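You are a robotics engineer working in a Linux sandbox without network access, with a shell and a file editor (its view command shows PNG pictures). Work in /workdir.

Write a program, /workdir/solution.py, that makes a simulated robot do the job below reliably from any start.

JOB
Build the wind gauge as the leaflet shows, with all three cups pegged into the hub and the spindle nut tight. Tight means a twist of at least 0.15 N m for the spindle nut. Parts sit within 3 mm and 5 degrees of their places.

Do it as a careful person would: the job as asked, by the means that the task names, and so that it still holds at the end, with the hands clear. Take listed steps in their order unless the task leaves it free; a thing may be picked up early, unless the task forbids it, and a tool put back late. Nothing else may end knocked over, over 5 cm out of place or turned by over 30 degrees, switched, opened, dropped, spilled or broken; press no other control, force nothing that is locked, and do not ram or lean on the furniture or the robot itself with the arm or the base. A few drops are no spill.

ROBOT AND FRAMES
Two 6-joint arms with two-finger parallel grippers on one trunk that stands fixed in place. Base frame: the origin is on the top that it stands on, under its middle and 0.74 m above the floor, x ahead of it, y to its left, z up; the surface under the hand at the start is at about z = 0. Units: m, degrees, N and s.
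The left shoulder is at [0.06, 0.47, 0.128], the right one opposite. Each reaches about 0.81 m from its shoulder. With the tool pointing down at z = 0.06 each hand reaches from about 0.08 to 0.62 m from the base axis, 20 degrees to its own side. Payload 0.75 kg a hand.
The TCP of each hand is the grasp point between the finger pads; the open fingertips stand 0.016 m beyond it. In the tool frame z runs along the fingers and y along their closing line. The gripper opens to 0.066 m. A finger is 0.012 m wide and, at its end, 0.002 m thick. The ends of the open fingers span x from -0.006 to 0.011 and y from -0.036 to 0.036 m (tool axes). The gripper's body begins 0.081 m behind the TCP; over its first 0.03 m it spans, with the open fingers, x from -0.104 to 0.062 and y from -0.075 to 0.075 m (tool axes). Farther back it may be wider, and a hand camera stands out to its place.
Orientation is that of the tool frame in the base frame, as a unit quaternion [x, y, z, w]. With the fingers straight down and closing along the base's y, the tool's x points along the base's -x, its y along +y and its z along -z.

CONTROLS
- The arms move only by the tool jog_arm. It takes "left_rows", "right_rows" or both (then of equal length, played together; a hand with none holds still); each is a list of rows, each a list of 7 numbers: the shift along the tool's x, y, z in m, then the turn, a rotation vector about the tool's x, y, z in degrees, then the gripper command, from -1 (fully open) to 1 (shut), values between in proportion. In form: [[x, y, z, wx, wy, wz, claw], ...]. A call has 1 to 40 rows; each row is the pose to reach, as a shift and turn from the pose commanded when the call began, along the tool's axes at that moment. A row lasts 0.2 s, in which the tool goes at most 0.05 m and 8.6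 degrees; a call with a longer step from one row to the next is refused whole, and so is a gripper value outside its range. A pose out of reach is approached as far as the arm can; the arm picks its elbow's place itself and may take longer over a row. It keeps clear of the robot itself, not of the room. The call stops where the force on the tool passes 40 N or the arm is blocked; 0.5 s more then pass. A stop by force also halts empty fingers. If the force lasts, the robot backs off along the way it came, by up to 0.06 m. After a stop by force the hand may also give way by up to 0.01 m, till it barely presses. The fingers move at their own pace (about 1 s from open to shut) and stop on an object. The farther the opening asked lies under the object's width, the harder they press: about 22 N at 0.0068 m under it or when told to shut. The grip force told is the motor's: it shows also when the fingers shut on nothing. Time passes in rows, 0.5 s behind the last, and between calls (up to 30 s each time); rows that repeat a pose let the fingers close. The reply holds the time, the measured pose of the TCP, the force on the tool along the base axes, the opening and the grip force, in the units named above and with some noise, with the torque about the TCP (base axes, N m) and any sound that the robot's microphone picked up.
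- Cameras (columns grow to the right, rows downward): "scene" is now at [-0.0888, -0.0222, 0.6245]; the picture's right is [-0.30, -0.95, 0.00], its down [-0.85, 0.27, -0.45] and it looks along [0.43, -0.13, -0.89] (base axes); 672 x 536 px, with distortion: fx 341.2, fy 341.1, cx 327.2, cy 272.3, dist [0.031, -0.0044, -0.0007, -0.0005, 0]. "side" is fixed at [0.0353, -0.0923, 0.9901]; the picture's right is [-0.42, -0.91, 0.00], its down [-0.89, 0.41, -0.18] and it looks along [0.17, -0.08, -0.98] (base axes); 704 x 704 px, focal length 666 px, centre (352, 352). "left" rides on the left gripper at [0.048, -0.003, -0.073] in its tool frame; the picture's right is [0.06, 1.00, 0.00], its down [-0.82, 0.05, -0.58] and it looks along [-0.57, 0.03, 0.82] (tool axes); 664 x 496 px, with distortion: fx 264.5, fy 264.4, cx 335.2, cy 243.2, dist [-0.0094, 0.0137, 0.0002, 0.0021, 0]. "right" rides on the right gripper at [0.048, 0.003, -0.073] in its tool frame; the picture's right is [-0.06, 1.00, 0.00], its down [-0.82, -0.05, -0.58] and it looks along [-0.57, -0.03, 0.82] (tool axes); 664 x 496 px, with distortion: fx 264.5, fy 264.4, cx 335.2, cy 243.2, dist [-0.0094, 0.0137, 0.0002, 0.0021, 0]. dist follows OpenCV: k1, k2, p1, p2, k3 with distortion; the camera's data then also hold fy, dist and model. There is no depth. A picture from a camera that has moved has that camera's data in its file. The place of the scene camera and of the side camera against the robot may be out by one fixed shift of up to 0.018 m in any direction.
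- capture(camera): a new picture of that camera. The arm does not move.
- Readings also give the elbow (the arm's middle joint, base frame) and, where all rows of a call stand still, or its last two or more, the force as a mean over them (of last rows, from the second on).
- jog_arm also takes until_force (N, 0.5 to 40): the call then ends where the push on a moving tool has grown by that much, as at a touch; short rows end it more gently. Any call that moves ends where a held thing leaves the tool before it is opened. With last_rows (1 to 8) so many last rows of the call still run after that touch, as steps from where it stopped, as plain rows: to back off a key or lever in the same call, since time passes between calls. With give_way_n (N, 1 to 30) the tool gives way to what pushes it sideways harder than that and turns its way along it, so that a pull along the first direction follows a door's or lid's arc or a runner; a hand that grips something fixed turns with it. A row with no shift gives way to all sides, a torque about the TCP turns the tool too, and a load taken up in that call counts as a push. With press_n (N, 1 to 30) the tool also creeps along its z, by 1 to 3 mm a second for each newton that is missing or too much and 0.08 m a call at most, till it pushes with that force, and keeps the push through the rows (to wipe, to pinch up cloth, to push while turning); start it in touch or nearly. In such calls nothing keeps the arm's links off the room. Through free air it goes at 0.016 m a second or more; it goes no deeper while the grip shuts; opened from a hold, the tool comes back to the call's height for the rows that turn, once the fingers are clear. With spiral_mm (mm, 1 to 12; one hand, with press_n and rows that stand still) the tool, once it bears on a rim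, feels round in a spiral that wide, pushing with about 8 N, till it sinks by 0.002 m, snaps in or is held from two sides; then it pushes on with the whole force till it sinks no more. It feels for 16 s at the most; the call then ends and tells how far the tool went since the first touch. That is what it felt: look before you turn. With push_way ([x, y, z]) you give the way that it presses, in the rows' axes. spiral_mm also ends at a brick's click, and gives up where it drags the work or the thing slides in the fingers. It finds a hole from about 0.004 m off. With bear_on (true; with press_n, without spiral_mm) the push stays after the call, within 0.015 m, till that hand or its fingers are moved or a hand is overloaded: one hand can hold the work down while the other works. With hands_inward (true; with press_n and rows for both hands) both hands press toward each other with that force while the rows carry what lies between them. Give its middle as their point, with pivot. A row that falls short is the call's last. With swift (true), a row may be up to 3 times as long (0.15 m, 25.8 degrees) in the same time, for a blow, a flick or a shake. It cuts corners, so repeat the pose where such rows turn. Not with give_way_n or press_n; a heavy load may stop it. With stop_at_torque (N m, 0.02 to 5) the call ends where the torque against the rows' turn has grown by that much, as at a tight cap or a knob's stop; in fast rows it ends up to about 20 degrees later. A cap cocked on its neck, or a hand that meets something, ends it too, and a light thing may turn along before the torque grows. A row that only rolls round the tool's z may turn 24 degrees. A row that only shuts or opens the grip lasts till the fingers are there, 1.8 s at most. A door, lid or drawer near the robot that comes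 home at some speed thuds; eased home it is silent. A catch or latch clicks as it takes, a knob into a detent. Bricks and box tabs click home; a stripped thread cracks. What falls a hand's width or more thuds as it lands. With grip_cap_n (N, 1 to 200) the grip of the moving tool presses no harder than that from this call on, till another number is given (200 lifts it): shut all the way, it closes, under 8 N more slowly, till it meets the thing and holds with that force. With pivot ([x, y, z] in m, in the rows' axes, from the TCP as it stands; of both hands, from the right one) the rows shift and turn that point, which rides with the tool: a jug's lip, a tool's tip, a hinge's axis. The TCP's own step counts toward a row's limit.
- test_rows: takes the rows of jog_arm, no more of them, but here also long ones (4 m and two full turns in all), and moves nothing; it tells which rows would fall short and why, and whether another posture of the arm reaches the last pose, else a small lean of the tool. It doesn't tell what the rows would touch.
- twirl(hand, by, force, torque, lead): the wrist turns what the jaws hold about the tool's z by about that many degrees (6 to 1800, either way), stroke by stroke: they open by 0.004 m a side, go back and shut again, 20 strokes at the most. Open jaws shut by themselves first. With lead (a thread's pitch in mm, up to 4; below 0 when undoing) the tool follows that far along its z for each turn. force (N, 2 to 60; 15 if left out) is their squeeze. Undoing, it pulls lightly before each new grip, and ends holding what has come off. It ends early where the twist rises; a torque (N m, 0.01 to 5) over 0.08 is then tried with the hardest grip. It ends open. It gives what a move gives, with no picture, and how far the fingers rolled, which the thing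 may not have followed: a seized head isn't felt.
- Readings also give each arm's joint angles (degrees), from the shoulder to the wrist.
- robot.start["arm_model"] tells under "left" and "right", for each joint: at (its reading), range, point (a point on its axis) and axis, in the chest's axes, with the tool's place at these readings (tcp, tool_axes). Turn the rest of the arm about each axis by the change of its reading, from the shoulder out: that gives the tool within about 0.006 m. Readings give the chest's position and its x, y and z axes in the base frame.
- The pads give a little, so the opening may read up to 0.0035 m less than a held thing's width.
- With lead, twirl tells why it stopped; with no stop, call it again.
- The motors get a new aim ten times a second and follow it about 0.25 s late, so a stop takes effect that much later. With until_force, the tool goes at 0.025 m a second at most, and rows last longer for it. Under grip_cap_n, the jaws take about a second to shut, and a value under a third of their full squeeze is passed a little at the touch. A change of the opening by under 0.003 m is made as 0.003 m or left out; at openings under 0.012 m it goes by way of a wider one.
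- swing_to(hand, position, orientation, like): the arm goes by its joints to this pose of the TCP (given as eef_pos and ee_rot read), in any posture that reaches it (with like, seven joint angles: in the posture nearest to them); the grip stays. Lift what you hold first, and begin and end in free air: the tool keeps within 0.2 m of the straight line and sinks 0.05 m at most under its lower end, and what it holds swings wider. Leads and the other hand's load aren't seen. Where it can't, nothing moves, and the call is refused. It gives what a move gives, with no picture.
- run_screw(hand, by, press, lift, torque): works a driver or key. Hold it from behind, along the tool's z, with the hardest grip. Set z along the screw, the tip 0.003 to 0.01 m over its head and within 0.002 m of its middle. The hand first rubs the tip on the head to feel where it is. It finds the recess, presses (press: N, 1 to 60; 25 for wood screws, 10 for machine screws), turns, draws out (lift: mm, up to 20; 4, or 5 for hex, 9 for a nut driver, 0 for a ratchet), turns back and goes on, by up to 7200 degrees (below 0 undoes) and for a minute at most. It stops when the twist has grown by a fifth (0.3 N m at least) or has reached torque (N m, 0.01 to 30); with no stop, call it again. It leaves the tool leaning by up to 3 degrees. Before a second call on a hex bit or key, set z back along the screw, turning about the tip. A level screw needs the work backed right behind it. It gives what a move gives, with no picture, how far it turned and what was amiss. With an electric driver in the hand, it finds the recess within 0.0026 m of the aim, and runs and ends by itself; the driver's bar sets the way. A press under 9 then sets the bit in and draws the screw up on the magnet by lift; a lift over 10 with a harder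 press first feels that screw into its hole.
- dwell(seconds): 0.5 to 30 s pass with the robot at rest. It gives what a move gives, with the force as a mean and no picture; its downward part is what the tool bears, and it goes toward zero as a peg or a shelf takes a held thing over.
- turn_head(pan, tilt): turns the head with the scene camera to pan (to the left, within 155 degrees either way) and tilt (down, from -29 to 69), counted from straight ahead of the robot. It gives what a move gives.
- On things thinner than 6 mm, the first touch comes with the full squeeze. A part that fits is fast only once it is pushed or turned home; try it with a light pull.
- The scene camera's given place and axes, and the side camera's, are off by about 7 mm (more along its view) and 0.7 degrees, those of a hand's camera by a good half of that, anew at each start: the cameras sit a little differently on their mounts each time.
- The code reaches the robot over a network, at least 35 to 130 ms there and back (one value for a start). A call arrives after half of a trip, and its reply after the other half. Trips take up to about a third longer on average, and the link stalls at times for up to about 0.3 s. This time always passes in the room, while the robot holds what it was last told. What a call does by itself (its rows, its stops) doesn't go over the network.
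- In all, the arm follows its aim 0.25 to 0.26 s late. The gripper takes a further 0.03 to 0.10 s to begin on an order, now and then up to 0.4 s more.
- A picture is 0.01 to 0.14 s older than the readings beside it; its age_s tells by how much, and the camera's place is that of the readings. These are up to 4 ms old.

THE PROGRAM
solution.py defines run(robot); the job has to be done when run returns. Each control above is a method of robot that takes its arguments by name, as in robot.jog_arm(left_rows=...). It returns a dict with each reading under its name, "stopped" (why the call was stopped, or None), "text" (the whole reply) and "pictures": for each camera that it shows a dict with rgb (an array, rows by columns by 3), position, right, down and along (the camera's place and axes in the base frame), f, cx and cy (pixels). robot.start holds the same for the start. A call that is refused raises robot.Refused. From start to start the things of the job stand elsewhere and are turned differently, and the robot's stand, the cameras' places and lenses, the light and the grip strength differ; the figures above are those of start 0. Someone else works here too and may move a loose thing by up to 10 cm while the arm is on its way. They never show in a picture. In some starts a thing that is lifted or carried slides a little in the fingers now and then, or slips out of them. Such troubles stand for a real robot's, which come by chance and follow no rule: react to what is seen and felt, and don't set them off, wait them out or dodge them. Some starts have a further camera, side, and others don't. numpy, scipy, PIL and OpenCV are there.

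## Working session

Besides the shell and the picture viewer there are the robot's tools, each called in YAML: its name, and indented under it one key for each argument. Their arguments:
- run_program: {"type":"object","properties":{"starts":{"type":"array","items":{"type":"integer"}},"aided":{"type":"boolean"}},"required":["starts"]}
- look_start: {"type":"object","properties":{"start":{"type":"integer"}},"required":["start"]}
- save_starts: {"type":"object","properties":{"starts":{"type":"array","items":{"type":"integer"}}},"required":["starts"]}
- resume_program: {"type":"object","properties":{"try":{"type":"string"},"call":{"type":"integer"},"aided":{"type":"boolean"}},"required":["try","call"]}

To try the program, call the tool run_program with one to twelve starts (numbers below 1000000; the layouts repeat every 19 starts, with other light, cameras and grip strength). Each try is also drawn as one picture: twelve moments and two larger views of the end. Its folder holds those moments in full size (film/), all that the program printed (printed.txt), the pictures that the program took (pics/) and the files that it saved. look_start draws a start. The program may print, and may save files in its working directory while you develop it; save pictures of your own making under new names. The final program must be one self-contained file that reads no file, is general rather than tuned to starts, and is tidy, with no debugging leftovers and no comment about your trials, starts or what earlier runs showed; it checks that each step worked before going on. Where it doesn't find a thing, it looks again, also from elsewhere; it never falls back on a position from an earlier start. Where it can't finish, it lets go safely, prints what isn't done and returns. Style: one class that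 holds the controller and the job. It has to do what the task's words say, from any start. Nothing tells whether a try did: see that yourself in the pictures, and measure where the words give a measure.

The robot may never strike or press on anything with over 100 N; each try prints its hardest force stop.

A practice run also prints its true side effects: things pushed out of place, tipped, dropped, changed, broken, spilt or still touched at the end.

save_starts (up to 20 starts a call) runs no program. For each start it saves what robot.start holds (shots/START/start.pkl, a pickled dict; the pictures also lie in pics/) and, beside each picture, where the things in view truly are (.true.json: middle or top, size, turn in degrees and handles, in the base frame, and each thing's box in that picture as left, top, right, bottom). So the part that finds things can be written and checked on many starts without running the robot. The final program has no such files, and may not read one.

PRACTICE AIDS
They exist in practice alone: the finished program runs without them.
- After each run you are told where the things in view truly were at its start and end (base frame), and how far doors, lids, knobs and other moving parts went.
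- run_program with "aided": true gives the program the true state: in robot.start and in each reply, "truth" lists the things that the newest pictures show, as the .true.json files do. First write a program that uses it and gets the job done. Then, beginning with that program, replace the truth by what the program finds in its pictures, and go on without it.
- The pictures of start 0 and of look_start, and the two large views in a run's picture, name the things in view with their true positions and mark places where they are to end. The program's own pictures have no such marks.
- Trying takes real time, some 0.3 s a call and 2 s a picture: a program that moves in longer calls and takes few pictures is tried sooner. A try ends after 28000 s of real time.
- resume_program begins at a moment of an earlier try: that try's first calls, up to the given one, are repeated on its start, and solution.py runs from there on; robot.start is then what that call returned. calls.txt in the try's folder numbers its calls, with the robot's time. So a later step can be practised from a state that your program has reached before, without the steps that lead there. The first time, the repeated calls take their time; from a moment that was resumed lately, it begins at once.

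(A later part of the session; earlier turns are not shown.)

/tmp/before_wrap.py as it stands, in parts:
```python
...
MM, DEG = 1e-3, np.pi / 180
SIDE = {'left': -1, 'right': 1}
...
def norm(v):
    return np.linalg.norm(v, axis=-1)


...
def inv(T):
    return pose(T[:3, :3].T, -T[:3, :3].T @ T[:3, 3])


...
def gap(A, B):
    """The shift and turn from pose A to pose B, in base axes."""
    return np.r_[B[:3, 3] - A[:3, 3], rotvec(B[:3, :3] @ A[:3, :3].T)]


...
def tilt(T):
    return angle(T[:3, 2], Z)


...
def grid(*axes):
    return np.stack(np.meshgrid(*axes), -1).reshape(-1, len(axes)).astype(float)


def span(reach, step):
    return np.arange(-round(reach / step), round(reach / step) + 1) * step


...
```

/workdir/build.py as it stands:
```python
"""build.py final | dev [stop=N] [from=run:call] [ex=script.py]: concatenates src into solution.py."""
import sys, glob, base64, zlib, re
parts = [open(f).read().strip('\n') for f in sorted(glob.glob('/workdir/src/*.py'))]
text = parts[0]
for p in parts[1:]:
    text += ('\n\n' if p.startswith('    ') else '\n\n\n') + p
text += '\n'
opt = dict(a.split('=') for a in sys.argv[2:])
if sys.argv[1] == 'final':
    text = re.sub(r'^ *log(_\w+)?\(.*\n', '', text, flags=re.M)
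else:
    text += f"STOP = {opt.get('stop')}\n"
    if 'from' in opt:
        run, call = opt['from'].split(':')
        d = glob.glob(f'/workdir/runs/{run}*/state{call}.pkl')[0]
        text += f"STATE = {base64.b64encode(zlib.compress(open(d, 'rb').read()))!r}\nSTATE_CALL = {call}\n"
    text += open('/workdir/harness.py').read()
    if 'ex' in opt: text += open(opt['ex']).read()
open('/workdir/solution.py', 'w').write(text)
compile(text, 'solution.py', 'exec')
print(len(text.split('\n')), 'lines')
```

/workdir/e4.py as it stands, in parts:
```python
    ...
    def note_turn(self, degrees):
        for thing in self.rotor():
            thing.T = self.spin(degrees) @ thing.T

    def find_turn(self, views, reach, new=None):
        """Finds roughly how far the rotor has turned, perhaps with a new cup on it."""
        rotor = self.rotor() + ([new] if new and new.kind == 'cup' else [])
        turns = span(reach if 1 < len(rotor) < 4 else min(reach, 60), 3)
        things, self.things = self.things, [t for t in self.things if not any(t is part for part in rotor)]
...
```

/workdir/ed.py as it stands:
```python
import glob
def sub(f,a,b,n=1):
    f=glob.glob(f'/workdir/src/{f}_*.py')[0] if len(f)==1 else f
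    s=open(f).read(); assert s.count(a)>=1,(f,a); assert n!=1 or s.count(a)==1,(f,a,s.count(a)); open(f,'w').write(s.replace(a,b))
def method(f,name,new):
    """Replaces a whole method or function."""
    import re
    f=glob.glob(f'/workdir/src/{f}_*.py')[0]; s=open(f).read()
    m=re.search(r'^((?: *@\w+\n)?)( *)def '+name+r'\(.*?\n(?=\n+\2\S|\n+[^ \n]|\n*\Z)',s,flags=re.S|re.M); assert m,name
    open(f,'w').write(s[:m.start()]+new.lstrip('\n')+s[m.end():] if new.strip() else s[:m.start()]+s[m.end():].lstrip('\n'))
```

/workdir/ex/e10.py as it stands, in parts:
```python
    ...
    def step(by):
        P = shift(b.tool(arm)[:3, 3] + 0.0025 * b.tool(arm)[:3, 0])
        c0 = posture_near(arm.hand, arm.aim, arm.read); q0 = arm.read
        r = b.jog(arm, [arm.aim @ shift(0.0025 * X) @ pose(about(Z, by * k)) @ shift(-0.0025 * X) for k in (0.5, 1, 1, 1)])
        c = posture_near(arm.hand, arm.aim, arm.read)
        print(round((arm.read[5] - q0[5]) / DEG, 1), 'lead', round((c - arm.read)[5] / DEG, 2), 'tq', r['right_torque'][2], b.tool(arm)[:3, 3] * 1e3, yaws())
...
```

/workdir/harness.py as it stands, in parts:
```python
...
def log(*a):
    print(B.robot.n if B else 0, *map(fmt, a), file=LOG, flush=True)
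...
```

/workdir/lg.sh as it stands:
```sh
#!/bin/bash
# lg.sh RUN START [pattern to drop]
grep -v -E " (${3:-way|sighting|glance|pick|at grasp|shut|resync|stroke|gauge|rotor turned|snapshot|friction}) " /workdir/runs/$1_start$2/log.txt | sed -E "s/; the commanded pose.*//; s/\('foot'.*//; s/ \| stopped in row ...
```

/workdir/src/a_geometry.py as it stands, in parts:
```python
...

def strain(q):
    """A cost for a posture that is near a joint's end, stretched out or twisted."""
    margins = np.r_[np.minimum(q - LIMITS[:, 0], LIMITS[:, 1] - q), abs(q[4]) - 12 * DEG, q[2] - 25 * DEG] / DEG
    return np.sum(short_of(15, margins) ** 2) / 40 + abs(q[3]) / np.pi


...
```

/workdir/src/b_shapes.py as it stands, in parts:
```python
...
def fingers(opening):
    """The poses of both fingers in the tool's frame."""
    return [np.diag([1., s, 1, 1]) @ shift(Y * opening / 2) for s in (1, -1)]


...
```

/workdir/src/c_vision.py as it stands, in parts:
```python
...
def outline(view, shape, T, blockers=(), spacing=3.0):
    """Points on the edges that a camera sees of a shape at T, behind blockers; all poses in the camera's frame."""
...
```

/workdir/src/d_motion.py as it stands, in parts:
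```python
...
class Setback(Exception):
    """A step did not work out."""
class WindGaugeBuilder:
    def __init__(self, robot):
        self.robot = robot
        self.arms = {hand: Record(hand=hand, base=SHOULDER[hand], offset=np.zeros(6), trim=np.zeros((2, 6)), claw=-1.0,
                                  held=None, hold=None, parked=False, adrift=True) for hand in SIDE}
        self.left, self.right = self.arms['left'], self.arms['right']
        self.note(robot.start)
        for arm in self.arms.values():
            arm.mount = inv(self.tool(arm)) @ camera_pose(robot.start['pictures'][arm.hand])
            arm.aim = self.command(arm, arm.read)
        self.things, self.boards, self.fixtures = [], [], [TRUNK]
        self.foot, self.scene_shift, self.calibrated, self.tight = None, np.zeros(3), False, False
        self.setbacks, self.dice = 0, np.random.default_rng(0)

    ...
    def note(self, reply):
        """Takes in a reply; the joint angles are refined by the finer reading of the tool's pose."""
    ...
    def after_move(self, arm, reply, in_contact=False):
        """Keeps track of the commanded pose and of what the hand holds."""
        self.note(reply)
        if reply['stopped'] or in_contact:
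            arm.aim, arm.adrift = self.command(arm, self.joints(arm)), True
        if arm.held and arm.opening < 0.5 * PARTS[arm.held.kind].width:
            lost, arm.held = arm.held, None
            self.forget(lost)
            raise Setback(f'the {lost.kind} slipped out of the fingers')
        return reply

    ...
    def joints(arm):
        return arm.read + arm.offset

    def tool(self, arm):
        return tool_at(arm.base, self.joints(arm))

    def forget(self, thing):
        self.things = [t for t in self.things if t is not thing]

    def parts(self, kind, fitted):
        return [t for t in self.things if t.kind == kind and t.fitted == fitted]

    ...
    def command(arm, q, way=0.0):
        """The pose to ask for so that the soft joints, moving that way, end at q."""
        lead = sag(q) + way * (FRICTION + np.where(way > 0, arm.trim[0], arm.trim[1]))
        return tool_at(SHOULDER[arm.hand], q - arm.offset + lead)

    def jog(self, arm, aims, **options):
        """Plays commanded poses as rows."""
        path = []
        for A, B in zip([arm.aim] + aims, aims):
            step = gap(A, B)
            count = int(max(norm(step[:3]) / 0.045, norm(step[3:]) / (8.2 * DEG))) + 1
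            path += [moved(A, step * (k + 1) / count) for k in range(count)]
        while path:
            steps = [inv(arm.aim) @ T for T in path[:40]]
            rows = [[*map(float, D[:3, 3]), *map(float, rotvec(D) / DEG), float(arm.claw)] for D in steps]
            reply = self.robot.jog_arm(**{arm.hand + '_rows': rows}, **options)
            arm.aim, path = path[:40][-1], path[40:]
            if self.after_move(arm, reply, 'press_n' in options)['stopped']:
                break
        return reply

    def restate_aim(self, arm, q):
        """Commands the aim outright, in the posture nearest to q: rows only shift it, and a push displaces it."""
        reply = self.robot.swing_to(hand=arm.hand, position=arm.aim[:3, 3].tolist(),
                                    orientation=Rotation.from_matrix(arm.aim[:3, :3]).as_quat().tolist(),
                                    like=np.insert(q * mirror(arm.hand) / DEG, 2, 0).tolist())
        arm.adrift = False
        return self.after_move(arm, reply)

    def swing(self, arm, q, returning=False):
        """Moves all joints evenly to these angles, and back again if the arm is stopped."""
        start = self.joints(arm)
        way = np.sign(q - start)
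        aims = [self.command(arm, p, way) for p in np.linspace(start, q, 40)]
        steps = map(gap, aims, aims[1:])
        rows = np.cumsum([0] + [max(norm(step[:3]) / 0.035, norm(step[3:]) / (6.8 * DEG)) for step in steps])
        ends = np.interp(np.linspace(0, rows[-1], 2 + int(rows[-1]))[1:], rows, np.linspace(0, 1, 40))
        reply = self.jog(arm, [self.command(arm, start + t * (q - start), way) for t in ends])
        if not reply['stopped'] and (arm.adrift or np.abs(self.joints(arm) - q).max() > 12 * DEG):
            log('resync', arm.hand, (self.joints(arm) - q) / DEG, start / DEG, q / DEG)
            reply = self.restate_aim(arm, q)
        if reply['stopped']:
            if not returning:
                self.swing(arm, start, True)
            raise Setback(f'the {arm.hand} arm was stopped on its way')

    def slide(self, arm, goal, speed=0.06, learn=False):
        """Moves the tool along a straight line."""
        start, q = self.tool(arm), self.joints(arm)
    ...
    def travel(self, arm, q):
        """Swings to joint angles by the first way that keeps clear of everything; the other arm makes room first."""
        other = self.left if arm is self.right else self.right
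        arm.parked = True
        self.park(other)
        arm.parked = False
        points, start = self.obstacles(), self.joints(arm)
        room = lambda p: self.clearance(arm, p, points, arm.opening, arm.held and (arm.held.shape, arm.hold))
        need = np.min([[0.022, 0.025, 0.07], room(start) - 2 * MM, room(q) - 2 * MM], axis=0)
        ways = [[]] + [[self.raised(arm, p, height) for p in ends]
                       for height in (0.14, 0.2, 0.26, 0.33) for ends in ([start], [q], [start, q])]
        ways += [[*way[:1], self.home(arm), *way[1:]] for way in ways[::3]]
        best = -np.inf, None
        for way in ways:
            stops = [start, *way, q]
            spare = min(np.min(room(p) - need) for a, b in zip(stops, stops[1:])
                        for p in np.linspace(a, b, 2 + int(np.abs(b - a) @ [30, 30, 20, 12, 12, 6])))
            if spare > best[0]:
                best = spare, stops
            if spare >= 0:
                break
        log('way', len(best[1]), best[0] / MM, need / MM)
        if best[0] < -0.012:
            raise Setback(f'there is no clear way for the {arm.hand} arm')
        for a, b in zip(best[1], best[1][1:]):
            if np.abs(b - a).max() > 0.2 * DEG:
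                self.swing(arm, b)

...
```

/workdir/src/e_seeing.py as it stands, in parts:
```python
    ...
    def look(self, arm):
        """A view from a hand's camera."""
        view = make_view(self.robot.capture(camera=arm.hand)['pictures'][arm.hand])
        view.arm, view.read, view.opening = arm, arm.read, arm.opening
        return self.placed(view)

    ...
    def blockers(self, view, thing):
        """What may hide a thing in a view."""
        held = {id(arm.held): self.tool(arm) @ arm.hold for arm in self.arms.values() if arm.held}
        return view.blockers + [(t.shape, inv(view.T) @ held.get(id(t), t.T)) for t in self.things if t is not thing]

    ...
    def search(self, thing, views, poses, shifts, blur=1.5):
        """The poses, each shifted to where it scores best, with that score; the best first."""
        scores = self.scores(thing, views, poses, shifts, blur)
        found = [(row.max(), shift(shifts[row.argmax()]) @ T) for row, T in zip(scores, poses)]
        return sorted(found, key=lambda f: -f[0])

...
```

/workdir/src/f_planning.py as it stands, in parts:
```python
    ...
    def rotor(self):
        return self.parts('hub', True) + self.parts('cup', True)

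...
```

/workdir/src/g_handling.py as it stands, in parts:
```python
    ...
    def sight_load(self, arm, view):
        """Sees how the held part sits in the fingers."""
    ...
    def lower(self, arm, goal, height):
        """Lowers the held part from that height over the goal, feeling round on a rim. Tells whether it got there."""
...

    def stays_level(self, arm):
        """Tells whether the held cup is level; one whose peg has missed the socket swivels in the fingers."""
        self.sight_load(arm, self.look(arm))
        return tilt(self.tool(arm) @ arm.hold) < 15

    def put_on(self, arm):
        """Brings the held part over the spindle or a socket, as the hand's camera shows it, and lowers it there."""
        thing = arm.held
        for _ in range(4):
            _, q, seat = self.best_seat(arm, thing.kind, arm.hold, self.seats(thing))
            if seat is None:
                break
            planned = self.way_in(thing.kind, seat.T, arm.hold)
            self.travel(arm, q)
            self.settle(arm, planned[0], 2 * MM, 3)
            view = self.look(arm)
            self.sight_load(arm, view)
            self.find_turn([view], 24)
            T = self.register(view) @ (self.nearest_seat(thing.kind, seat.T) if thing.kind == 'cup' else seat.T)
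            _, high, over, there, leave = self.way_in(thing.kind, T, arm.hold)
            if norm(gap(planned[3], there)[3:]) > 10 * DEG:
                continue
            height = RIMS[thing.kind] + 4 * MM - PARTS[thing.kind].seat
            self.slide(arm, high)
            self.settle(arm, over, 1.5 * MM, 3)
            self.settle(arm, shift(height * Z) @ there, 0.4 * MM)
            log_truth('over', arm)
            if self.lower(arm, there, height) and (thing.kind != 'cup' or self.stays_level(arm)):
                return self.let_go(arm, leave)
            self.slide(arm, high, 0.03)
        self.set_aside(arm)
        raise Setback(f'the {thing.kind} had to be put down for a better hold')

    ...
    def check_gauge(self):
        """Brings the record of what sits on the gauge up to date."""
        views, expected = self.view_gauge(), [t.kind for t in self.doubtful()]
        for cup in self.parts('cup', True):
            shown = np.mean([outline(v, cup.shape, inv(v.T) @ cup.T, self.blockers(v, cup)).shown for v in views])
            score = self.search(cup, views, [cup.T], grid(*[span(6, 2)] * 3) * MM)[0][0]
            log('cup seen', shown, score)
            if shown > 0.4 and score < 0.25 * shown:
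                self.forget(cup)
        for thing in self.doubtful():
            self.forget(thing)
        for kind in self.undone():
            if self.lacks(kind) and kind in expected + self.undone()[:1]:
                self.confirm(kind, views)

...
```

```bash
cd /workdir && grep -B4 -A3 REFUSED runs/039_start323012/log.txt | cut -c1-330 | head -40; grep -B4 -A1 REFUSED runs/039_start570009/log.txt | cut -c1-330
```

```text
283 load cup at [433.9 272.1  42.4] tilt 91 share 0.86 [ 0.5 -0.2 -1.3 -0.1  0.7 -0.2]
283 way 4 2.00 [ 9.9 25.  27.8]
285 TEXT jog_arm left hand out of reach, approached as far as the arm can: row 18 (row 18: the arm can't take that pose from this posture; short by 0.011 m and 3.0 degrees)
285 resync left [  4.6   2.  -15.4 -47.6  62.8  44.3] [-23.5  23.6  40.7 -17.8 122.5 -72.7] [ -38.    18.6   86.4   81.5  -61.4 -162.5]
285 REFUSED swing_to it found no way there; nothing moved {'hand': 'left', 'position': [0.3558105435321166, -0.005229162593239273, 0.3207642808577109], 'orientation': [0.0941082378607197, 0.7089117213426268, -0.6974731152671815, -0.04603329652845853], 'like': [38.01211338498856, 18.638722128127196, 0.0, 86.4114240711552, -81.466
286 TEXT jog_arm left hand out of reach, approached as far as the arm can: row 1 (row 1: the arm can't take that pose from this posture; short by 0.028 m and 7.0 degrees)
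286 way 3 2.00 [22.  25.  59.5]
287 TEXT jog_arm left hand out of reach, approached as far as the arm can: row 1 (row 1: the arm can't take that pose from this posture; short by 0.032 m and 3.0 degrees)
287 resync left [ -17.2    0.5   27.1   34.5 -121.8 -136.1] [ -33.5   20.3   71.1   34.6    1.4 -118.9] [-16.3  19.8  44.6   2.8 122.8  15. ]
287 REFUSED swing_to it found no way there; nothing moved {'hand': 'left', 'position': [0.4442319474935126, 0.36942961418965214, 0.3374285891246562], 'orientation': [0.26608132578738, 0.9617132499597546, 0.04757861598005152, -0.04521756539774659], 'like': [16.286616741775354, 19.775407605439437, 0.0, 44.57185862829271, -2.808449
288 TEXT jog_arm left hand out of reach, approached as far as the arm can: row 1 (row 1: the arm can't take that pose from this posture; short by 0.019 m and 7.0 degrees)
288 way 3 2.00 [22.  25.  59.5]
289 TEXT jog_arm left hand out of reach, approached as far as the arm can: row 1 (row 1: joint 6 at its end (1 is at the shoulder); short by 0.026 m and 2.0 degrees)
289 resync left [ -17.     0.4   28.    42.9 -121.5 -144. ] [ -33.5   20.2   71.7   38.9    1.  -123. ] [-16.3  19.8  44.6   2.8 122.8  15. ]
289 REFUSED swing_to it found no way there; nothing moved {'hand': 'left', 'position': [0.4442319474935126, 0.36942961418965214, 0.3374285891246562], 'orientation': [0.26608132578738, 0.9617132499597546, 0.04757861598005152, -0.04521756539774657], 'like': [16.286616741775354, 19.775407605439437, 0.0, 44.57185862829271, -2.808449
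290 TEXT jog_arm left hand out of reach, approached as far as the arm can: row 1 (row 1: joint 6 at its end (1 is at the shoulder); short by 0.019 m and 7.0 degrees)
290 way 3 2.00 [22.  25.  59.5]
291 TEXT jog_arm left hand out of reach, approached as far as the arm can: row 1 (row 1: joint 6 at its end (1 is at the shoulder); short by 0.031 m and 3.0 degrees)
291 resync left [ -18.1    8.1    1.7   68.   -91.  -290.6] [ -33.3   20.2   72.6   52.2    1.7 -135.9] [-15.1  12.1  71.    3.5  93.4 135.2]
291 REFUSED swing_to it found no way there; nothing moved {'hand': 'left', 'position': [0.47875649881628607, 0.37414969726197894, 0.26334896258367163], 'orientation': [0.968112509824232, 0.2382392987287085, 0.07171859132287907, -0.02926855858666929], 'like': [15.111508784526222, 12.063599820190914, 0.0, 70.99736280670093, -3.546
292 TEXT jog_arm left hand out of reach, approached as far as the arm can: row 1 (row 1: joint 6 at its end (1 is at the shoulder); short by 0.015 m and 7.0 degrees)
292 way 3 2.00 [22.  25.  59.5]
295 load cup at [476.5 366.2  38. ] tilt 91 share 0.76 [ 1.3 -0.1 -0.7 -0.  14.1 -0.1]
542 glance nut [ -45. -540.   12.] 0.27
542 way 2 2.00 [22.  25.  65.1]
543 TEXT jog_arm right hand out of reach, approached as far as the arm can: row 6 (row 6: the arm would meet the robot's body; short by 0.005 m and 4.0 degrees)
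543 resync right [12.8 -1.8 -0.4 -3.   1.5 -8.7] [-128.2  -22.   135.9   -9.1   83.4 -114.3] [-160.2  -16.3  136.3   -0.9   80.   -92.2]
543 REFUSED swing_to it found no way there; nothing moved {'hand': 'right', 'position': [-0.10368736935437298, -0.5267452438408434, 0.09248813599062602], 'orientation': [0.5440502233971418, 0.8244140900689609, 0.12650081995601972, 0.09136905968511491], 'like': [-160.17843039850067, -16.27226650814026, 0.0, 136.27176496423542, -0
544 way 2 15.00 [22. 25. 70.]
```

```bash
cd /workdir && python3 - <<'E'
import glob, re, collections, numpy as np
c = collections.Counter()
flips = 0
for f in sorted(glob.glob('runs/03[1589]_start*/log.txt')):
    L = open(f).read().split('\n')
    for i, l in enumerate(L):
        if 'out of reach' in l:
            why = re.search(r'\(row \d+: (.*?);', l)
            c[why[1] if why else l[-60:]] += 1
            print(f.split('/')[1], l[:4], l[l.find('can: ') + 5:][:150], '| NEXT', L[i + 1][4:95])
print(c)
E
```

```text
031_start23 25 T row 4 (row 4: the arm can't take that pose from this posture; short by 0.01 m and 3.0 degrees) | NEXT esync left [-39.7  25.1  13.    7.9 -94.1  81.1] [-58.    7.8 122.7  20.8 -16.5  72.2] [-11
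031_start35 316  row 18 (row 18: the arm can't take that pose from this posture; short by 0.011 m and 6.0 degrees) | NEXT resync left [ 16.8 -14.5   3.7  76.5  64.8 -15.3] [-10.9 -21.9 107.2  -0.   94.4 -10.8] [ -
035_start74442 453  row 1 (row 1: the arm can't take that pose from this posture; short by 0.0 m and 3.0 degrees) | NEXT way 2 2.00 [ 8.3 25.  70. ]
035_start74442 495  row 1 (row 1: the arm can't take that pose from this posture; short by 0.0 m and 4.0 degrees) | NEXT way 3 2.00 [ 8.7 25.  70. ]
039_start323012 285  row 18 (row 18: the arm can't take that pose from this posture; short by 0.011 m and 3.0 degrees) | NEXT resync left [  4.6   2.  -15.4 -47.6  62.8  44.3] [-23.5  23.6  40.7 -17.8 122.5 -72.7] [ -
039_start323012 286  row 1 (row 1: the arm can't take that pose from this posture; short by 0.028 m and 7.0 degrees) | NEXT way 3 2.00 [22.  25.  59.5]
039_start323012 287  row 1 (row 1: the arm can't take that pose from this posture; short by 0.032 m and 3.0 degrees) | NEXT resync left [ -17.2    0.5   27.1   34.5 -121.8 -136.1] [ -33.5   20.3   71.1   34.6    1.4
039_start323012 288  row 1 (row 1: the arm can't take that pose from this posture; short by 0.019 m and 7.0 degrees) | NEXT way 3 2.00 [22.  25.  59.5]
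039_start323012 289  row 1 (row 1: joint 6 at its end (1 is at the shoulder); short by 0.026 m and 2.0 degrees) | NEXT resync left [ -17.     0.4   28.    42.9 -121.5 -144. ] [ -33.5   20.2   71.7   38.9    1. 
039_start323012 290  row 1 (row 1: joint 6 at its end (1 is at the shoulder); short by 0.019 m and 7.0 degrees) | NEXT way 3 2.00 [22.  25.  59.5]
039_start323012 291  row 1 (row 1: joint 6 at its end (1 is at the shoulder); short by 0.031 m and 3.0 degrees) | NEXT resync left [ -18.1    8.1    1.7   68.   -91.  -290.6] [ -33.3   20.2   72.6   52.2    1.7
039_start323012 292  row 1 (row 1: joint 6 at its end (1 is at the shoulder); short by 0.015 m and 7.0 degrees) | NEXT way 3 2.00 [22.  25.  59.5]
039_start570009 543  row 6 (row 6: the arm would meet the robot's body; short by 0.005 m and 4.0 degrees) | NEXT resync right [12.8 -1.8 -0.4 -3.   1.5 -8.7] [-128.2  -22.   135.9   -9.1   83.4 -114.3] [-
Counter({"the arm can't take that pose from this posture": 8, 'joint 6 at its end (1 is at the shoulder)': 4, "the arm would meet the robot's body": 1})
```

```bash
cd /workdir; cat ex/common.py ex/uncover.py
```

```text
def get(b, kind, i=0): return [t for t in b.things if t.kind == kind][i]
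def st(b, arm, tag=''):
    r = b.robot.last; h = arm.hand
    print(' ', tag, 'tcp', b.tool(arm)[:3, 3] * 1e3, 'F', r[h + '_contact_force'], 'w', r[h + '_grip_width'], r[h + '_grasp_force'], 't', r['clock'])
def pick(b, arm, thing, grasp, opening):
    """grasp: function of the thing's pose"""
    b.set_jaws(arm, opening)
    back = lambda d: grasp(thing.T) @ shift(-d * Z)
    b.go(arm, back(0.07)); b.settle(arm, back(0.07), 3 * MM)
    views = [b.look(arm)]
    T0 = thing.T
    T = b.search(thing, views[0], [thing.T], grid(span(10, 1), span(10, 1), [0]) * MM)[0][1]
    thing.T, sh = b.refine(thing, T, views, (3, 3, 2, 5, 5, 10))
    print(' seen', thing.kind, gap(T0, thing.T) * U, sh)
    b.settle(arm, back(0.03), 1.5 * MM)
    views.append(b.look(arm))
    thing.T, sh = b.refine(thing, thing.T, views, (3, 3, 2, 5, 5, 10))
    print(' seen', thing.kind, gap(T0, thing.T) * U, sh); overlay(b, views[-1], 'pre')
    b.settle(arm, back(0.012), 0.8 * MM)
    b.settle(arm, back(0), 1.0 * MM, 2)
    b.set_jaws(arm, 0); st(b, arm, 'shut')
    arm.held, arm.hold = thing, inv(b.tool(arm)) @ thing.T
    b.slide(arm, shift(0.05 * Z) @ b.tool(arm)); st(b, arm, 'lifted')
    in_hand(b, arm)
def in_hand(b, arm):
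    v = b.look(arm); tool = b.tool(arm)
    T, sh = b.refine(arm.held, tool @ arm.hold, [v], (3, 1, 3, 3, 8, 3), axes=tool[:3, :3])
    print(' hold', gap(arm.hold, inv(tool) @ T) * U, sh, (inv(tool) @ T)[:3, 3] * 1e3); arm.hold = inv(tool) @ T
    overlay(b, v, 'hold')
    return v
def upright(yaw, z):
    return lambda T: pose(down(yaw), T[:3, 3] + (z + 0.016) * Z)
def over(b, arm, z, yaw):
    """tool pose that puts the held round thing upright on the axis at height z"""
    R = down(yaw); a = R @ arm.hold[:3, 2]
    R = turn(unit(np.cross(a, Z)) * angle(a, Z) * DEG) @ R
    return pose(R, b.foot.T[:3, 3] + z * Z - R @ arm.hold[:3, 3])
def watch(b, name):
    b.robot.dwell(seconds=0.5); b.note(b.robot.last)
    overlay(b, b.look(b.left), name)
def watcher(b, z=0.12):
    R = down(-75, 75) @ about(Z, 0)
    b.go(b.left, pose(R, b.foot.T[:3, 3] + z * Z - R @ [-0.02, 0, 0.11]))
def press(b, arm, newtons, way=-Z):
    q = b.joints(arm); frames = links(arm.hand, q)
    w = np.sign(way @ jacobian(frames, frames[-1][:3, 3])[:3]) * (np.abs(way @ jacobian(frames, frames[-1][:3, 3])[:3]) > 0.03)
    aims = [tool_at(arm.hand, b.command(arm, q, w, way * newtons * k)) for k in (0.25, 0.5, 0.75, 1, 1, 1)]
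    b.jog(arm, aims); st(b, arm, f'press {newtons}')
def watch(b, name, arm=None):
    b.note(b.robot.dwell(seconds=0.5))
    v = b.look(arm or b.left); overlay(b, v, name); return v
def side_grasp(s, lean=0, x=0.023):
    """tool in the cup's frame, coming from the open side; s=+1: camera on the bowl's side"""
    R = about(Z, lean) @ np.column_stack([s * X, s * Z, -Y])
    return pose(R, np.array([x, 0, 0.0209]) - R @ [0.003, 0, 0.0075])
def seat(b, hub, i): return hub.T @ pose(THIRDS[i]) @ shift([0.0182, 0, 0.003])
def see_hub(b, views, spread=(2, 2, 2, 0.5, 0.5, 10)):
    hub = get(b, 'hub'); T0 = hub.T
    hub.T, sh = b.refine(hub, hub.T, views, spread); print(' hub', gap(T0, hub.T) * U, sh)
def along_axis(yaw, z):
    def f(T):
        a = T[:3, 2]; R = turn(unit(np.cross(Z, a)) * angle(a, Z) * DEG) @ down(yaw)
        return pose(R, T[:3, 3] + (z + 0.016) * a - 0.003 * R[:, 0])
    return f
def roll(b, arm, by, step=20, **opt):
    n = int(np.ceil(abs(by) / step))
    rows = [[0, 0, 0, 0, 0, float(by * min(k + 1, n) / n), float(arm.claw)] for k in range(n + 2)]
    q0 = arm.read[5]
    r = b.note(b.robot.jog_arm(**{arm.hand + '_rows': rows}, **opt))
    arm.aim = arm.aim @ pose(about(Z, by))
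    c = posture_near(arm.hand, arm.aim, arm.read)
    print('   roll', round(by), 'went', round((arm.read[5] - q0) / DEG, 1), 'lead', (c - arm.read)[5] / DEG if c is not None else None, 'tq', r[arm.hand + '_torque'], b.tool(arm)[:3, 3] * 1e3)
    return r

def experiment(b):
    b.check_gauge()
    log('undone', b.undone())
    b.build()
```

```bash
cd /workdir
ls runs/039_start323012/state*; cat > ex/wrist.py <<'E'
def experiment(b):
    arm = b.left
    a = np.array([-23.5, 23.6, 40.7, -17.8, 122.5, -72.7]) * DEG
    q = np.array([-38., 18.6, 86.4, 81.5, -61.4, -162.5]) * DEG
    a[1] -= 8 * DEG; q[1] -= 8 * DEG
    b.travel(arm, a)
    real = b.robot.r.jog_arm
    def spy(**k):
        r = real(**k)
        print(len(k['left_rows']), 'rows; stopped', r['stopped'], '|', ' '.join(l for l in r['text'].split('\n') if 'reach' in l or 'command' in l)[:420])
        return r
    b.robot.r.jog_arm = spy
    b.restate_aim = lambda arm, q: {'stopped': None}
    b.swing(arm, q)
    print((b.joints(arm) - q) / DEG)
    before = b.tool(arm)
    b.jog(arm, [arm.aim] * 5)
    print(gap(before, b.tool(arm)) * U)
E
ls runs/039_start323012/state* | head -1; python3 build.py dev from=039_start323012:$(ls runs/039_start323012/state*.pkl | sed -E 's/.*state([0-9]+).pkl/\1/' | sort -n | head -1) ex=ex/wrist.py; ls runs/039_start323012/state*.pkl | sed -E 's/.*state([0-9]+).pkl/\1/' | sort -n | head -1
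```

```text
runs/039_start323012/state137.pkl
runs/039_start323012/state183.pkl
runs/039_start323012/state391.pkl
runs/039_start323012/state465.pkl
runs/039_start323012/state588.pkl
runs/039_start323012/state632.pkl
runs/039_start323012/state675.pkl
runs/039_start323012/state772.pkl
runs/039_start323012/state95.pkl
runs/039_start323012/state137.pkl
1798 lines
95
```

resume_program:
  try: "039_start323012"
  call: 95

```text
start 323012: the program ran to its end; ended at 186 s after 4 calls; force stops 0; side effects: none; picture: runs/040_start323012/film.png
truly, at the start (base frame, m): ball bearing middle [0.328, -0.434, 0.007], turned 178.0 degrees; rotor hub middle [0.332, -0.28, 0.024], turned -90.0 degrees; wind cup middle [0.136, 0.142, 0.009], turned -62.0 degrees; wind cup middle [0.316, 0.174, 0.033], turned -88.0 degrees; wind cup middle [0.433, 0.272, 0.012], turned 41.0 degrees; rain cap middle [0.196, -0.057, 0.006], turned 168.0 degrees; spindle nut middle [0.446, -0.122, 0.007], turned -103.0 degrees; wind gauge foot middle [0.337, -0.05, 0.076], turned -90.0 degrees; wind gauge cup board middle [0.314, 0.18, 0.015], turned -88.0 degrees; wind gauge hub board middle [0.337, -0.29, 0.012], turned -90.0 degrees; wind gauge leaflet middle [0.611, -0.029, 0.133], turned -89.0 degrees
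truly, at the end (base frame, m): ball bearing middle [0.328, -0.434, 0.007], turned 178.0 degrees; rotor hub middle [0.332, -0.28, 0.024], turned -90.0 degrees; wind cup middle [0.136, 0.142, 0.009], turned -62.0 degrees; wind cup middle [0.316, 0.174, 0.033], turned -88.0 degrees; wind cup middle [0.433, 0.272, 0.012], turned 41.0 degrees; rain cap middle [0.196, -0.057, 0.006], turned 168.0 degrees; spindle nut middle [0.446, -0.122, 0.007], turned -103.0 degrees; wind gauge hub board middle [0.337, -0.29, 0.012], turned -90.0 degrees; wind gauge foot middle [0.337, -0.05, 0.076], turned -90.0 degrees; wind gauge leaflet middle [0.611, -0.029, 0.133], turned -89.0 degrees; wind gauge cup board middle [0.314, 0.18, 0.015], turned -88.0 degrees
28 rows; stopped None | 
[-0.   0.2 -0.4 -0.5  0.  -0.1]
5 rows; stopped None | 
[-0.8 -0.  -0.5  0.1  0.2 -0.2]
```

```bash
cd /workdir && python3 - <<'E'
from ed import *
sub('a', '''def strain(q):''', '''def between(start, end, count):
    """Postures on the way from one to another. A nearly straight wrist stops rolling, as no pose tells its rolls apart."""
    qs = np.linspace(start, end, count)
    rolled = np.cumsum(np.r_[0, 0.02 + (np.abs(qs[1:, 4] + qs[:-1, 4]) > 30 * DEG)])
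    qs[:, 3::2] = start[3::2] + np.outer(rolled / rolled[-1], (end - start)[3::2])
    return qs


def strain(q):''')
method('d', 'swing', '''
    def swing(self, arm, q, returning=False):
        """Moves the joints to these angles, and back again if the arm is stopped."""
        start = self.joints(arm)
        way, qs = np.sign(q - start), between(start, q, 60)
        aims = [self.command(arm, p, way) for p in qs]
        steps = map(gap, aims, aims[1:])
        rows = np.cumsum([0] + [max(norm(step[:3]) / 0.035, norm(step[3:]) / (6.8 * DEG)) for step in steps])
        ends = np.linspace(0, rows[-1], 2 + int(rows[-1]))[1:]
        path = np.column_stack([np.interp(ends, rows, angles) for angles in qs.T])
        reply = self.jog(arm, [self.command(arm, p, way) for p in path])
        if not reply['stopped'] and (arm.adrift or np.abs(self.joints(arm) - q).max() > 12 * DEG):
            log('resync', arm.hand, (self.joints(arm) - q) / DEG, start / DEG, q / DEG)
            reply = self.restate_aim(arm, q)
        if reply['stopped']:
            if not returning:
                self.swing(arm, start, True)
            raise Setback(f'the {arm.hand} arm was stopped on its way')
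''')
sub('d', "for p in np.linspace(a, b, 2 + int(np.abs(b - a) @ [30, 30, 20, 12, 12, 6])))", "for p in between(a, b, 2 + int(np.abs(b - a) @ [30, 30, 20, 12, 12, 6])))")
E
cat > ex/wrist.py <<'E'
def experiment(b):
    global between
    arm = b.left
    paused = between
    real = b.robot.r.jog_arm
    seen = []
    def spy(**k):
        r = real(**k)
        if 'out of reach' in r['text']: seen.append((len(k['left_rows']), r['stopped'], ' '.join(l for l in r['text'].split('\n') if 'reach' in l or 'command' in l)[:420]))
        return r
    b.robot.r.jog_arm = spy
    b.travel(arm, np.array([-30, -10, 70, 0, 90, 0]) * DEG)
    restate = b.restate_aim
    told = 0
    for name, fn in (('linear', np.linspace), ('paused', paused)):
        between = fn
        rng = np.random.default_rng(1); bad = 0; worst = []
        for i in range(40):
            q = np.array([rng.uniform(-50, -10), rng.uniform(-20, 5), rng.uniform(45, 85), rng.uniform(-110, 110), rng.uniform(25, 95) * (-1) ** (i + 1), rng.uniform(-150, 150)]) * DEG
            n = len(seen)
            b.restate_aim = lambda arm, q: {'stopped': None}
            b.swing(arm, q)
            err = np.abs(b.joints(arm) - q).max() / DEG; worst.append(round(err))
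            if len(seen) > n:
                bad += 1
                if told < 2:
                    told += 1; print(seen[-1])
                    before = b.tool(arm); far = gap(before, arm.aim)
                    b.jog(arm, [arm.aim] * 5); print(far * U, gap(before, b.tool(arm)) * U)
            if err > 12:
                try: restate(arm, q)
                except b.robot.Refused:
                    print('refused'); arm.aim = b.command(arm, b.joints(arm))
        print(name, bad, sorted(worst)[-8:])
E
python3 build.py dev from=039_start323012:95 ex=ex/wrist.py
```

```text
1823 lines
```

resume_program:
  try: "039_start323012"
  call: 95

```text
start 323012: the program ran to its end; ended at 652 s after 88 calls; force stops 0; side effects: none; picture: runs/041_start323012/film.png
truly, at the start (base frame, m): ball bearing middle [0.328, -0.434, 0.007], turned 178.0 degrees; rotor hub middle [0.332, -0.28, 0.024], turned -90.0 degrees; wind cup middle [0.136, 0.142, 0.009], turned -62.0 degrees; wind cup middle [0.316, 0.174, 0.033], turned -88.0 degrees; wind cup middle [0.433, 0.272, 0.012], turned 41.0 degrees; rain cap middle [0.196, -0.057, 0.006], turned 168.0 degrees; spindle nut middle [0.446, -0.122, 0.007], turned -103.0 degrees; wind gauge foot middle [0.337, -0.05, 0.076], turned -90.0 degrees; wind gauge cup board middle [0.314, 0.18, 0.015], turned -88.0 degrees; wind gauge hub board middle [0.337, -0.29, 0.012], turned -90.0 degrees; wind gauge leaflet middle [0.611, -0.029, 0.133], turned -89.0 degrees
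truly, at the end (base frame, m): ball bearing middle [0.328, -0.434, 0.007], turned 178.0 degrees; rotor hub middle [0.332, -0.28, 0.024], turned -90.0 degrees; wind cup middle [0.136, 0.142, 0.009], turned -62.0 degrees; wind cup middle [0.316, 0.174, 0.033], turned -88.0 degrees; wind cup middle [0.433, 0.272, 0.012], turned 41.0 degrees; rain cap middle [0.196, -0.057, 0.006], turned 168.0 degrees; spindle nut middle [0.446, -0.122, 0.007], turned -103.0 degrees; wind gauge hub board middle [0.337, -0.29, 0.012], turned -90.0 degrees
(40, None, "left hand out of reach, approached as far as the arm can: row 16 (row 16: the arm can't take that pose from this posture; short by 0.011 m and 3.0 degrees)")
[  69.5  343.1 -275.9 -125.1   -7.8   26.2] [-0.7  0.1  0.8  0.1 -0.2 -0.1]
linear 1 [1, 1, 1, 1, 1, 1, 1, 146]
paused 0 [1, 1, 1, 1, 1, 1, 1, 1]
```

```bash
cd /workdir && python3 - <<'E'
from ed import *
sub('a', '"""Postures on the way from one to another. A nearly straight wrist stops rolling, as no pose tells its rolls apart."""',
         '"""Postures from one to another; a nearly straight wrist stops rolling, as no pose tells its two rolls apart."""')
sub('d', """        self.note(reply)
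        if reply['stopped'] or in_contact:
""", """        self.note(reply)
        arm.fell_short = 'out of reach' in reply['text']
        if reply['stopped'] or arm.fell_short or in_contact:
""")
sub('d', """            if self.after_move(arm, reply, 'press_n' in options)['stopped']:
""", """            if self.after_move(arm, reply, 'press_n' in options)['stopped'] or arm.fell_short:
""")
sub('d', "held=None, hold=None, parked=False, adrift=True) for hand in SIDE}", "held=None, hold=None, parked=False, adrift=True, fell_short=False) for hand in SIDE}")
method('d', 'swing', '''
    def aims_toward(self, arm, q):
        """Commanded poses, a row apart, that take the joints to these angles."""
        way, qs = np.sign(q - self.joints(arm)), between(self.joints(arm), q, 60)
        aims = [self.command(arm, p, way) for p in qs]
        steps = map(gap, aims, aims[1:])
        rows = np.cumsum([0] + [max(norm(step[:3]) / 0.035, norm(step[3:]) / (6.8 * DEG)) for step in steps])
        ends = np.linspace(0, rows[-1], 2 + int(rows[-1]))[1:]
        return [self.command(arm, p, way) for p in np.column_stack([np.interp(ends, rows, joint) for joint in qs.T])]

    def swing(self, arm, q, returning=False):
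        """Moves the joints to these angles, and back again if the arm does not get there."""
        start = self.joints(arm)
        for _ in range(3):
            stopped = self.jog(arm, self.aims_toward(arm, q))['stopped']
            if stopped or not arm.fell_short:
                break
        stopped = stopped or arm.fell_short
        if not stopped and (arm.adrift or np.abs(self.joints(arm) - q).max() > 12 * DEG):
            log('resync', arm.hand, (self.joints(arm) - q) / DEG, start / DEG, q / DEG)
            stopped = self.restate_aim(arm, q)['stopped']
        if stopped:
            if not returning:
                self.swing(arm, start, True)
            raise Setback(f'the {arm.hand} arm was stopped on its way')
''')
method('g', 'stays_level', '''
    def pegged(self, arm, goal):
        """Tells whether the held cup's peg has entered the socket; one that misses swivels in the fingers.

        Once it has, the cup must not be lifted again, or the hub would come with it.
        """
        self.sight_load(arm, self.look(arm))
        return self.tool(arm)[2, 3] - goal[2, 3] < 0.012 and tilt(self.tool(arm) @ arm.hold) < 32
''')
sub('g', """            if self.lower(arm, there, height) and (thing.kind != 'cup' or self.stays_level(arm)):
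""", """            home = self.lower(arm, there, height)
            if self.pegged(arm, there) if thing.kind == 'cup' else home:
""")
sub('g', """        for cup in self.parts('cup', True):
            shown = np.mean([outline(v, cup.shape, inv(v.T) @ cup.T, self.blockers(v, cup)).shown for v in views])
            score = self.search(cup, views, [cup.T], grid(*[span(6, 2)] * 3) * MM)[0][0]
            log('cup seen', shown, score)
            if shown > 0.4 and score < 0.25 * shown:
                self.forget(cup)
""", """        for thing in self.rotor():
            shown = np.mean([outline(v, thing.shape, inv(v.T) @ thing.T, self.blockers(v, thing)).shown for v in views])
            score = self.search(thing, views, [thing.T], grid(*[span(6, 2)] * 3) * MM)[0][0]
            log('seen', thing.kind, shown, score)
            if shown > 0.4 and score < 0.25 * shown or not self.parts('hub', True):
                self.forget(thing)
""")
E
W=190 ./lg.sh 039 570009 "way|sighting|glance|stroke|snapshot|friction|cup seen|gauge|rotor turned|askew" | awk '$1>=440' | grep -v "confirm nut" | head -70
```

```text
440 TEXT jog_arm the right tool went since the first touch: [-0.0004, 0.0005, -0.0112]
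440 felt [-0.1  1.1 -0.9  0.4 -0.2  0.1]
441 eased [-0.2  1.1 -0.8  0.4 -0.2  0.1] [1.40 1.00 -0.20]
441 lowered cap -0.80
442 opened [ 0.1 -0.1 -0. ]
443 left [ 0.1 -1.  -1.2 -0.2  0.1 -0. ]
449 confirm cap at [ 329.3 -101.4  131.2] tilt 0 share 0.92 0.39 [-0.2  0.4 -0.2  0.  -0.1  0. ]
469 SETBACK no hand can get at the nut
505 inspect nut at [ 148.3 -432.4    7.6] tilt 45 share 0.25 0.34
513 inspect nut at [ 12.7 374.   10.6] tilt 88 share 0.33 0.30
521 inspect nut at [430.8 177.6  11.8] tilt 96 share 0.30 0.23
525 SETBACK no hand can get a view there
543 TEXT jog_arm right hand out of reach, approached as far as the arm can: row 6 (row 6: the arm would meet the robot's body; short by 0.005 m and 4.0 degrees)
543 resync right [12.8 -1.8 -0.4 -3.   1.5 -8.7] [-128.2  -22.   135.9   -9.1   83.4 -114.3] [-160.2  -16.3  136.3   -0.9   80.   -92.2]
545 resync right [28.3  5.1 -5.2 -4.8  0.7  8. ] [-131.7  -21.7  122.    -5.9   98.  -109.1] [ 56.3 -21.7 122.9  -2.5  38.9  93.8]
569 inspect nut at [464.1 -87.    5.8] tilt 0 share 0.95 0.70
587 SETBACK no hand can get at the nut
605 inspect nut at [464.2 -86.7   5.2] tilt 0 share 0.87 0.71
627 SETBACK no hand can get at the nut
644 inspect nut at [465.1 -86.9   7.6] tilt 0 share 0.90 0.65
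667 SETBACK no hand can get at the nut
684 inspect nut at [433.8 180.7  27.1] tilt 91 share 0.28 0.26
690 inspect nut at [253.8 176.3  11.5] tilt 93 share 0.16 0.17
709 inspect nut at [ 141.7 -433.4    6. ] tilt 178 share 0.20 0.22
717 inspect nut at [433.  184.7  26.8] tilt 45 share 0.23 0.25
749 inspect nut at [464.  -86.6   5.5] tilt 0 share 0.95 0.70
770 SETBACK no hand can get at the nut
790 inspect nut at [337.  186.8  28.3] tilt 90 share 0.25 0.16
796 inspect nut at [420.3 169.5  27.8] tilt 88 share 0.22 0.26
813 inspect nut at [ 147.6 -430.5    9.6] tilt 92 share 0.22 0.29
821 inspect nut at [ 12.2 375.    9.5] tilt 90 share 0.28 0.30
829 inspect nut at [434.1 183.3  24.7] tilt 43 share 0.27 0.24
842 inspect nut at [258.3 186.6  22.2] tilt 93 share 0.28 0.24
863 inspect nut at [463.9 -87.5   5.4] tilt 0 share 0.95 0.74
863 plan nut left 16.39 16.93 [ -46.6   40.4   68.4  -30.1   39.1 -132.4] [ 0.2 -0.6 -0.8]
866 pick nut at [463.4 -87.9   5.6] tilt 0 share 0.87 [-0.6 -0.4  0.2 -0.  -0.  -0. ]
872 pick nut at [463.2 -87.5   5.7] tilt 0 share 0.74 [-0.2  0.4  0.2 -0.   0.  -0.1]
877 at grasp [-0.2  0.2 -2.2  0.2  0.3  0.3]
878 shut 24.60
880 load nut at [461.  -89.4  35.2] tilt 10 share 0.56 [ -2.    0.3  -0.2  -0.  -10.1   0. ]
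887 load nut at [291.9 -93.6 180.1] tilt 1 share 0.70 [-0.1  0.2 -0.1  0.   0.8  0. ]
897 over [319.6 -99.8 171.2]
898 blocked 13.33 8.00
899 TEXT jog_arm the left tool went since the first touch: [-0.0018, 0.0034, -0.0074]
899 felt [-1.1  0.7 -0.9 -2.4 -2.5 -0.1]
900 eased [-1.1  0.7 -0.8 -2.4 -2.5 -0.1] [-0.70 4.20 -2.50]
900 lowered nut -0.78
901 opened [ 0.7 -0.5 -0.1]
902 left [ 1.   2.2  2.4 -0.1 -0.4 -0.3]
935 shut 24.30
943 shut 24.30
949 shut 25.00
957 shut 24.20
965 shut 24.60
972 shut 24.60
978 shut 24.30
985 shut 25.00
987 TEXT jog_arm stopped in row 18 (right hand): the torque grew by the amount asked
997 shut 24.80
1009 twist [ 326.8 -100.3  157.8] [0.17 0.15 0.24 0.21 0.18 0.16 0.09 0.09 0.03 0.10 0.27 0.23]
1012 resync right [-0.8  0.1 -0.8  1.3  0.6 -1.7] [  54.3   19.4   69.6   -0.1   91.  -116.3] [ 51.5 -22.3 119.3   2.3  43.  -93.5]
```

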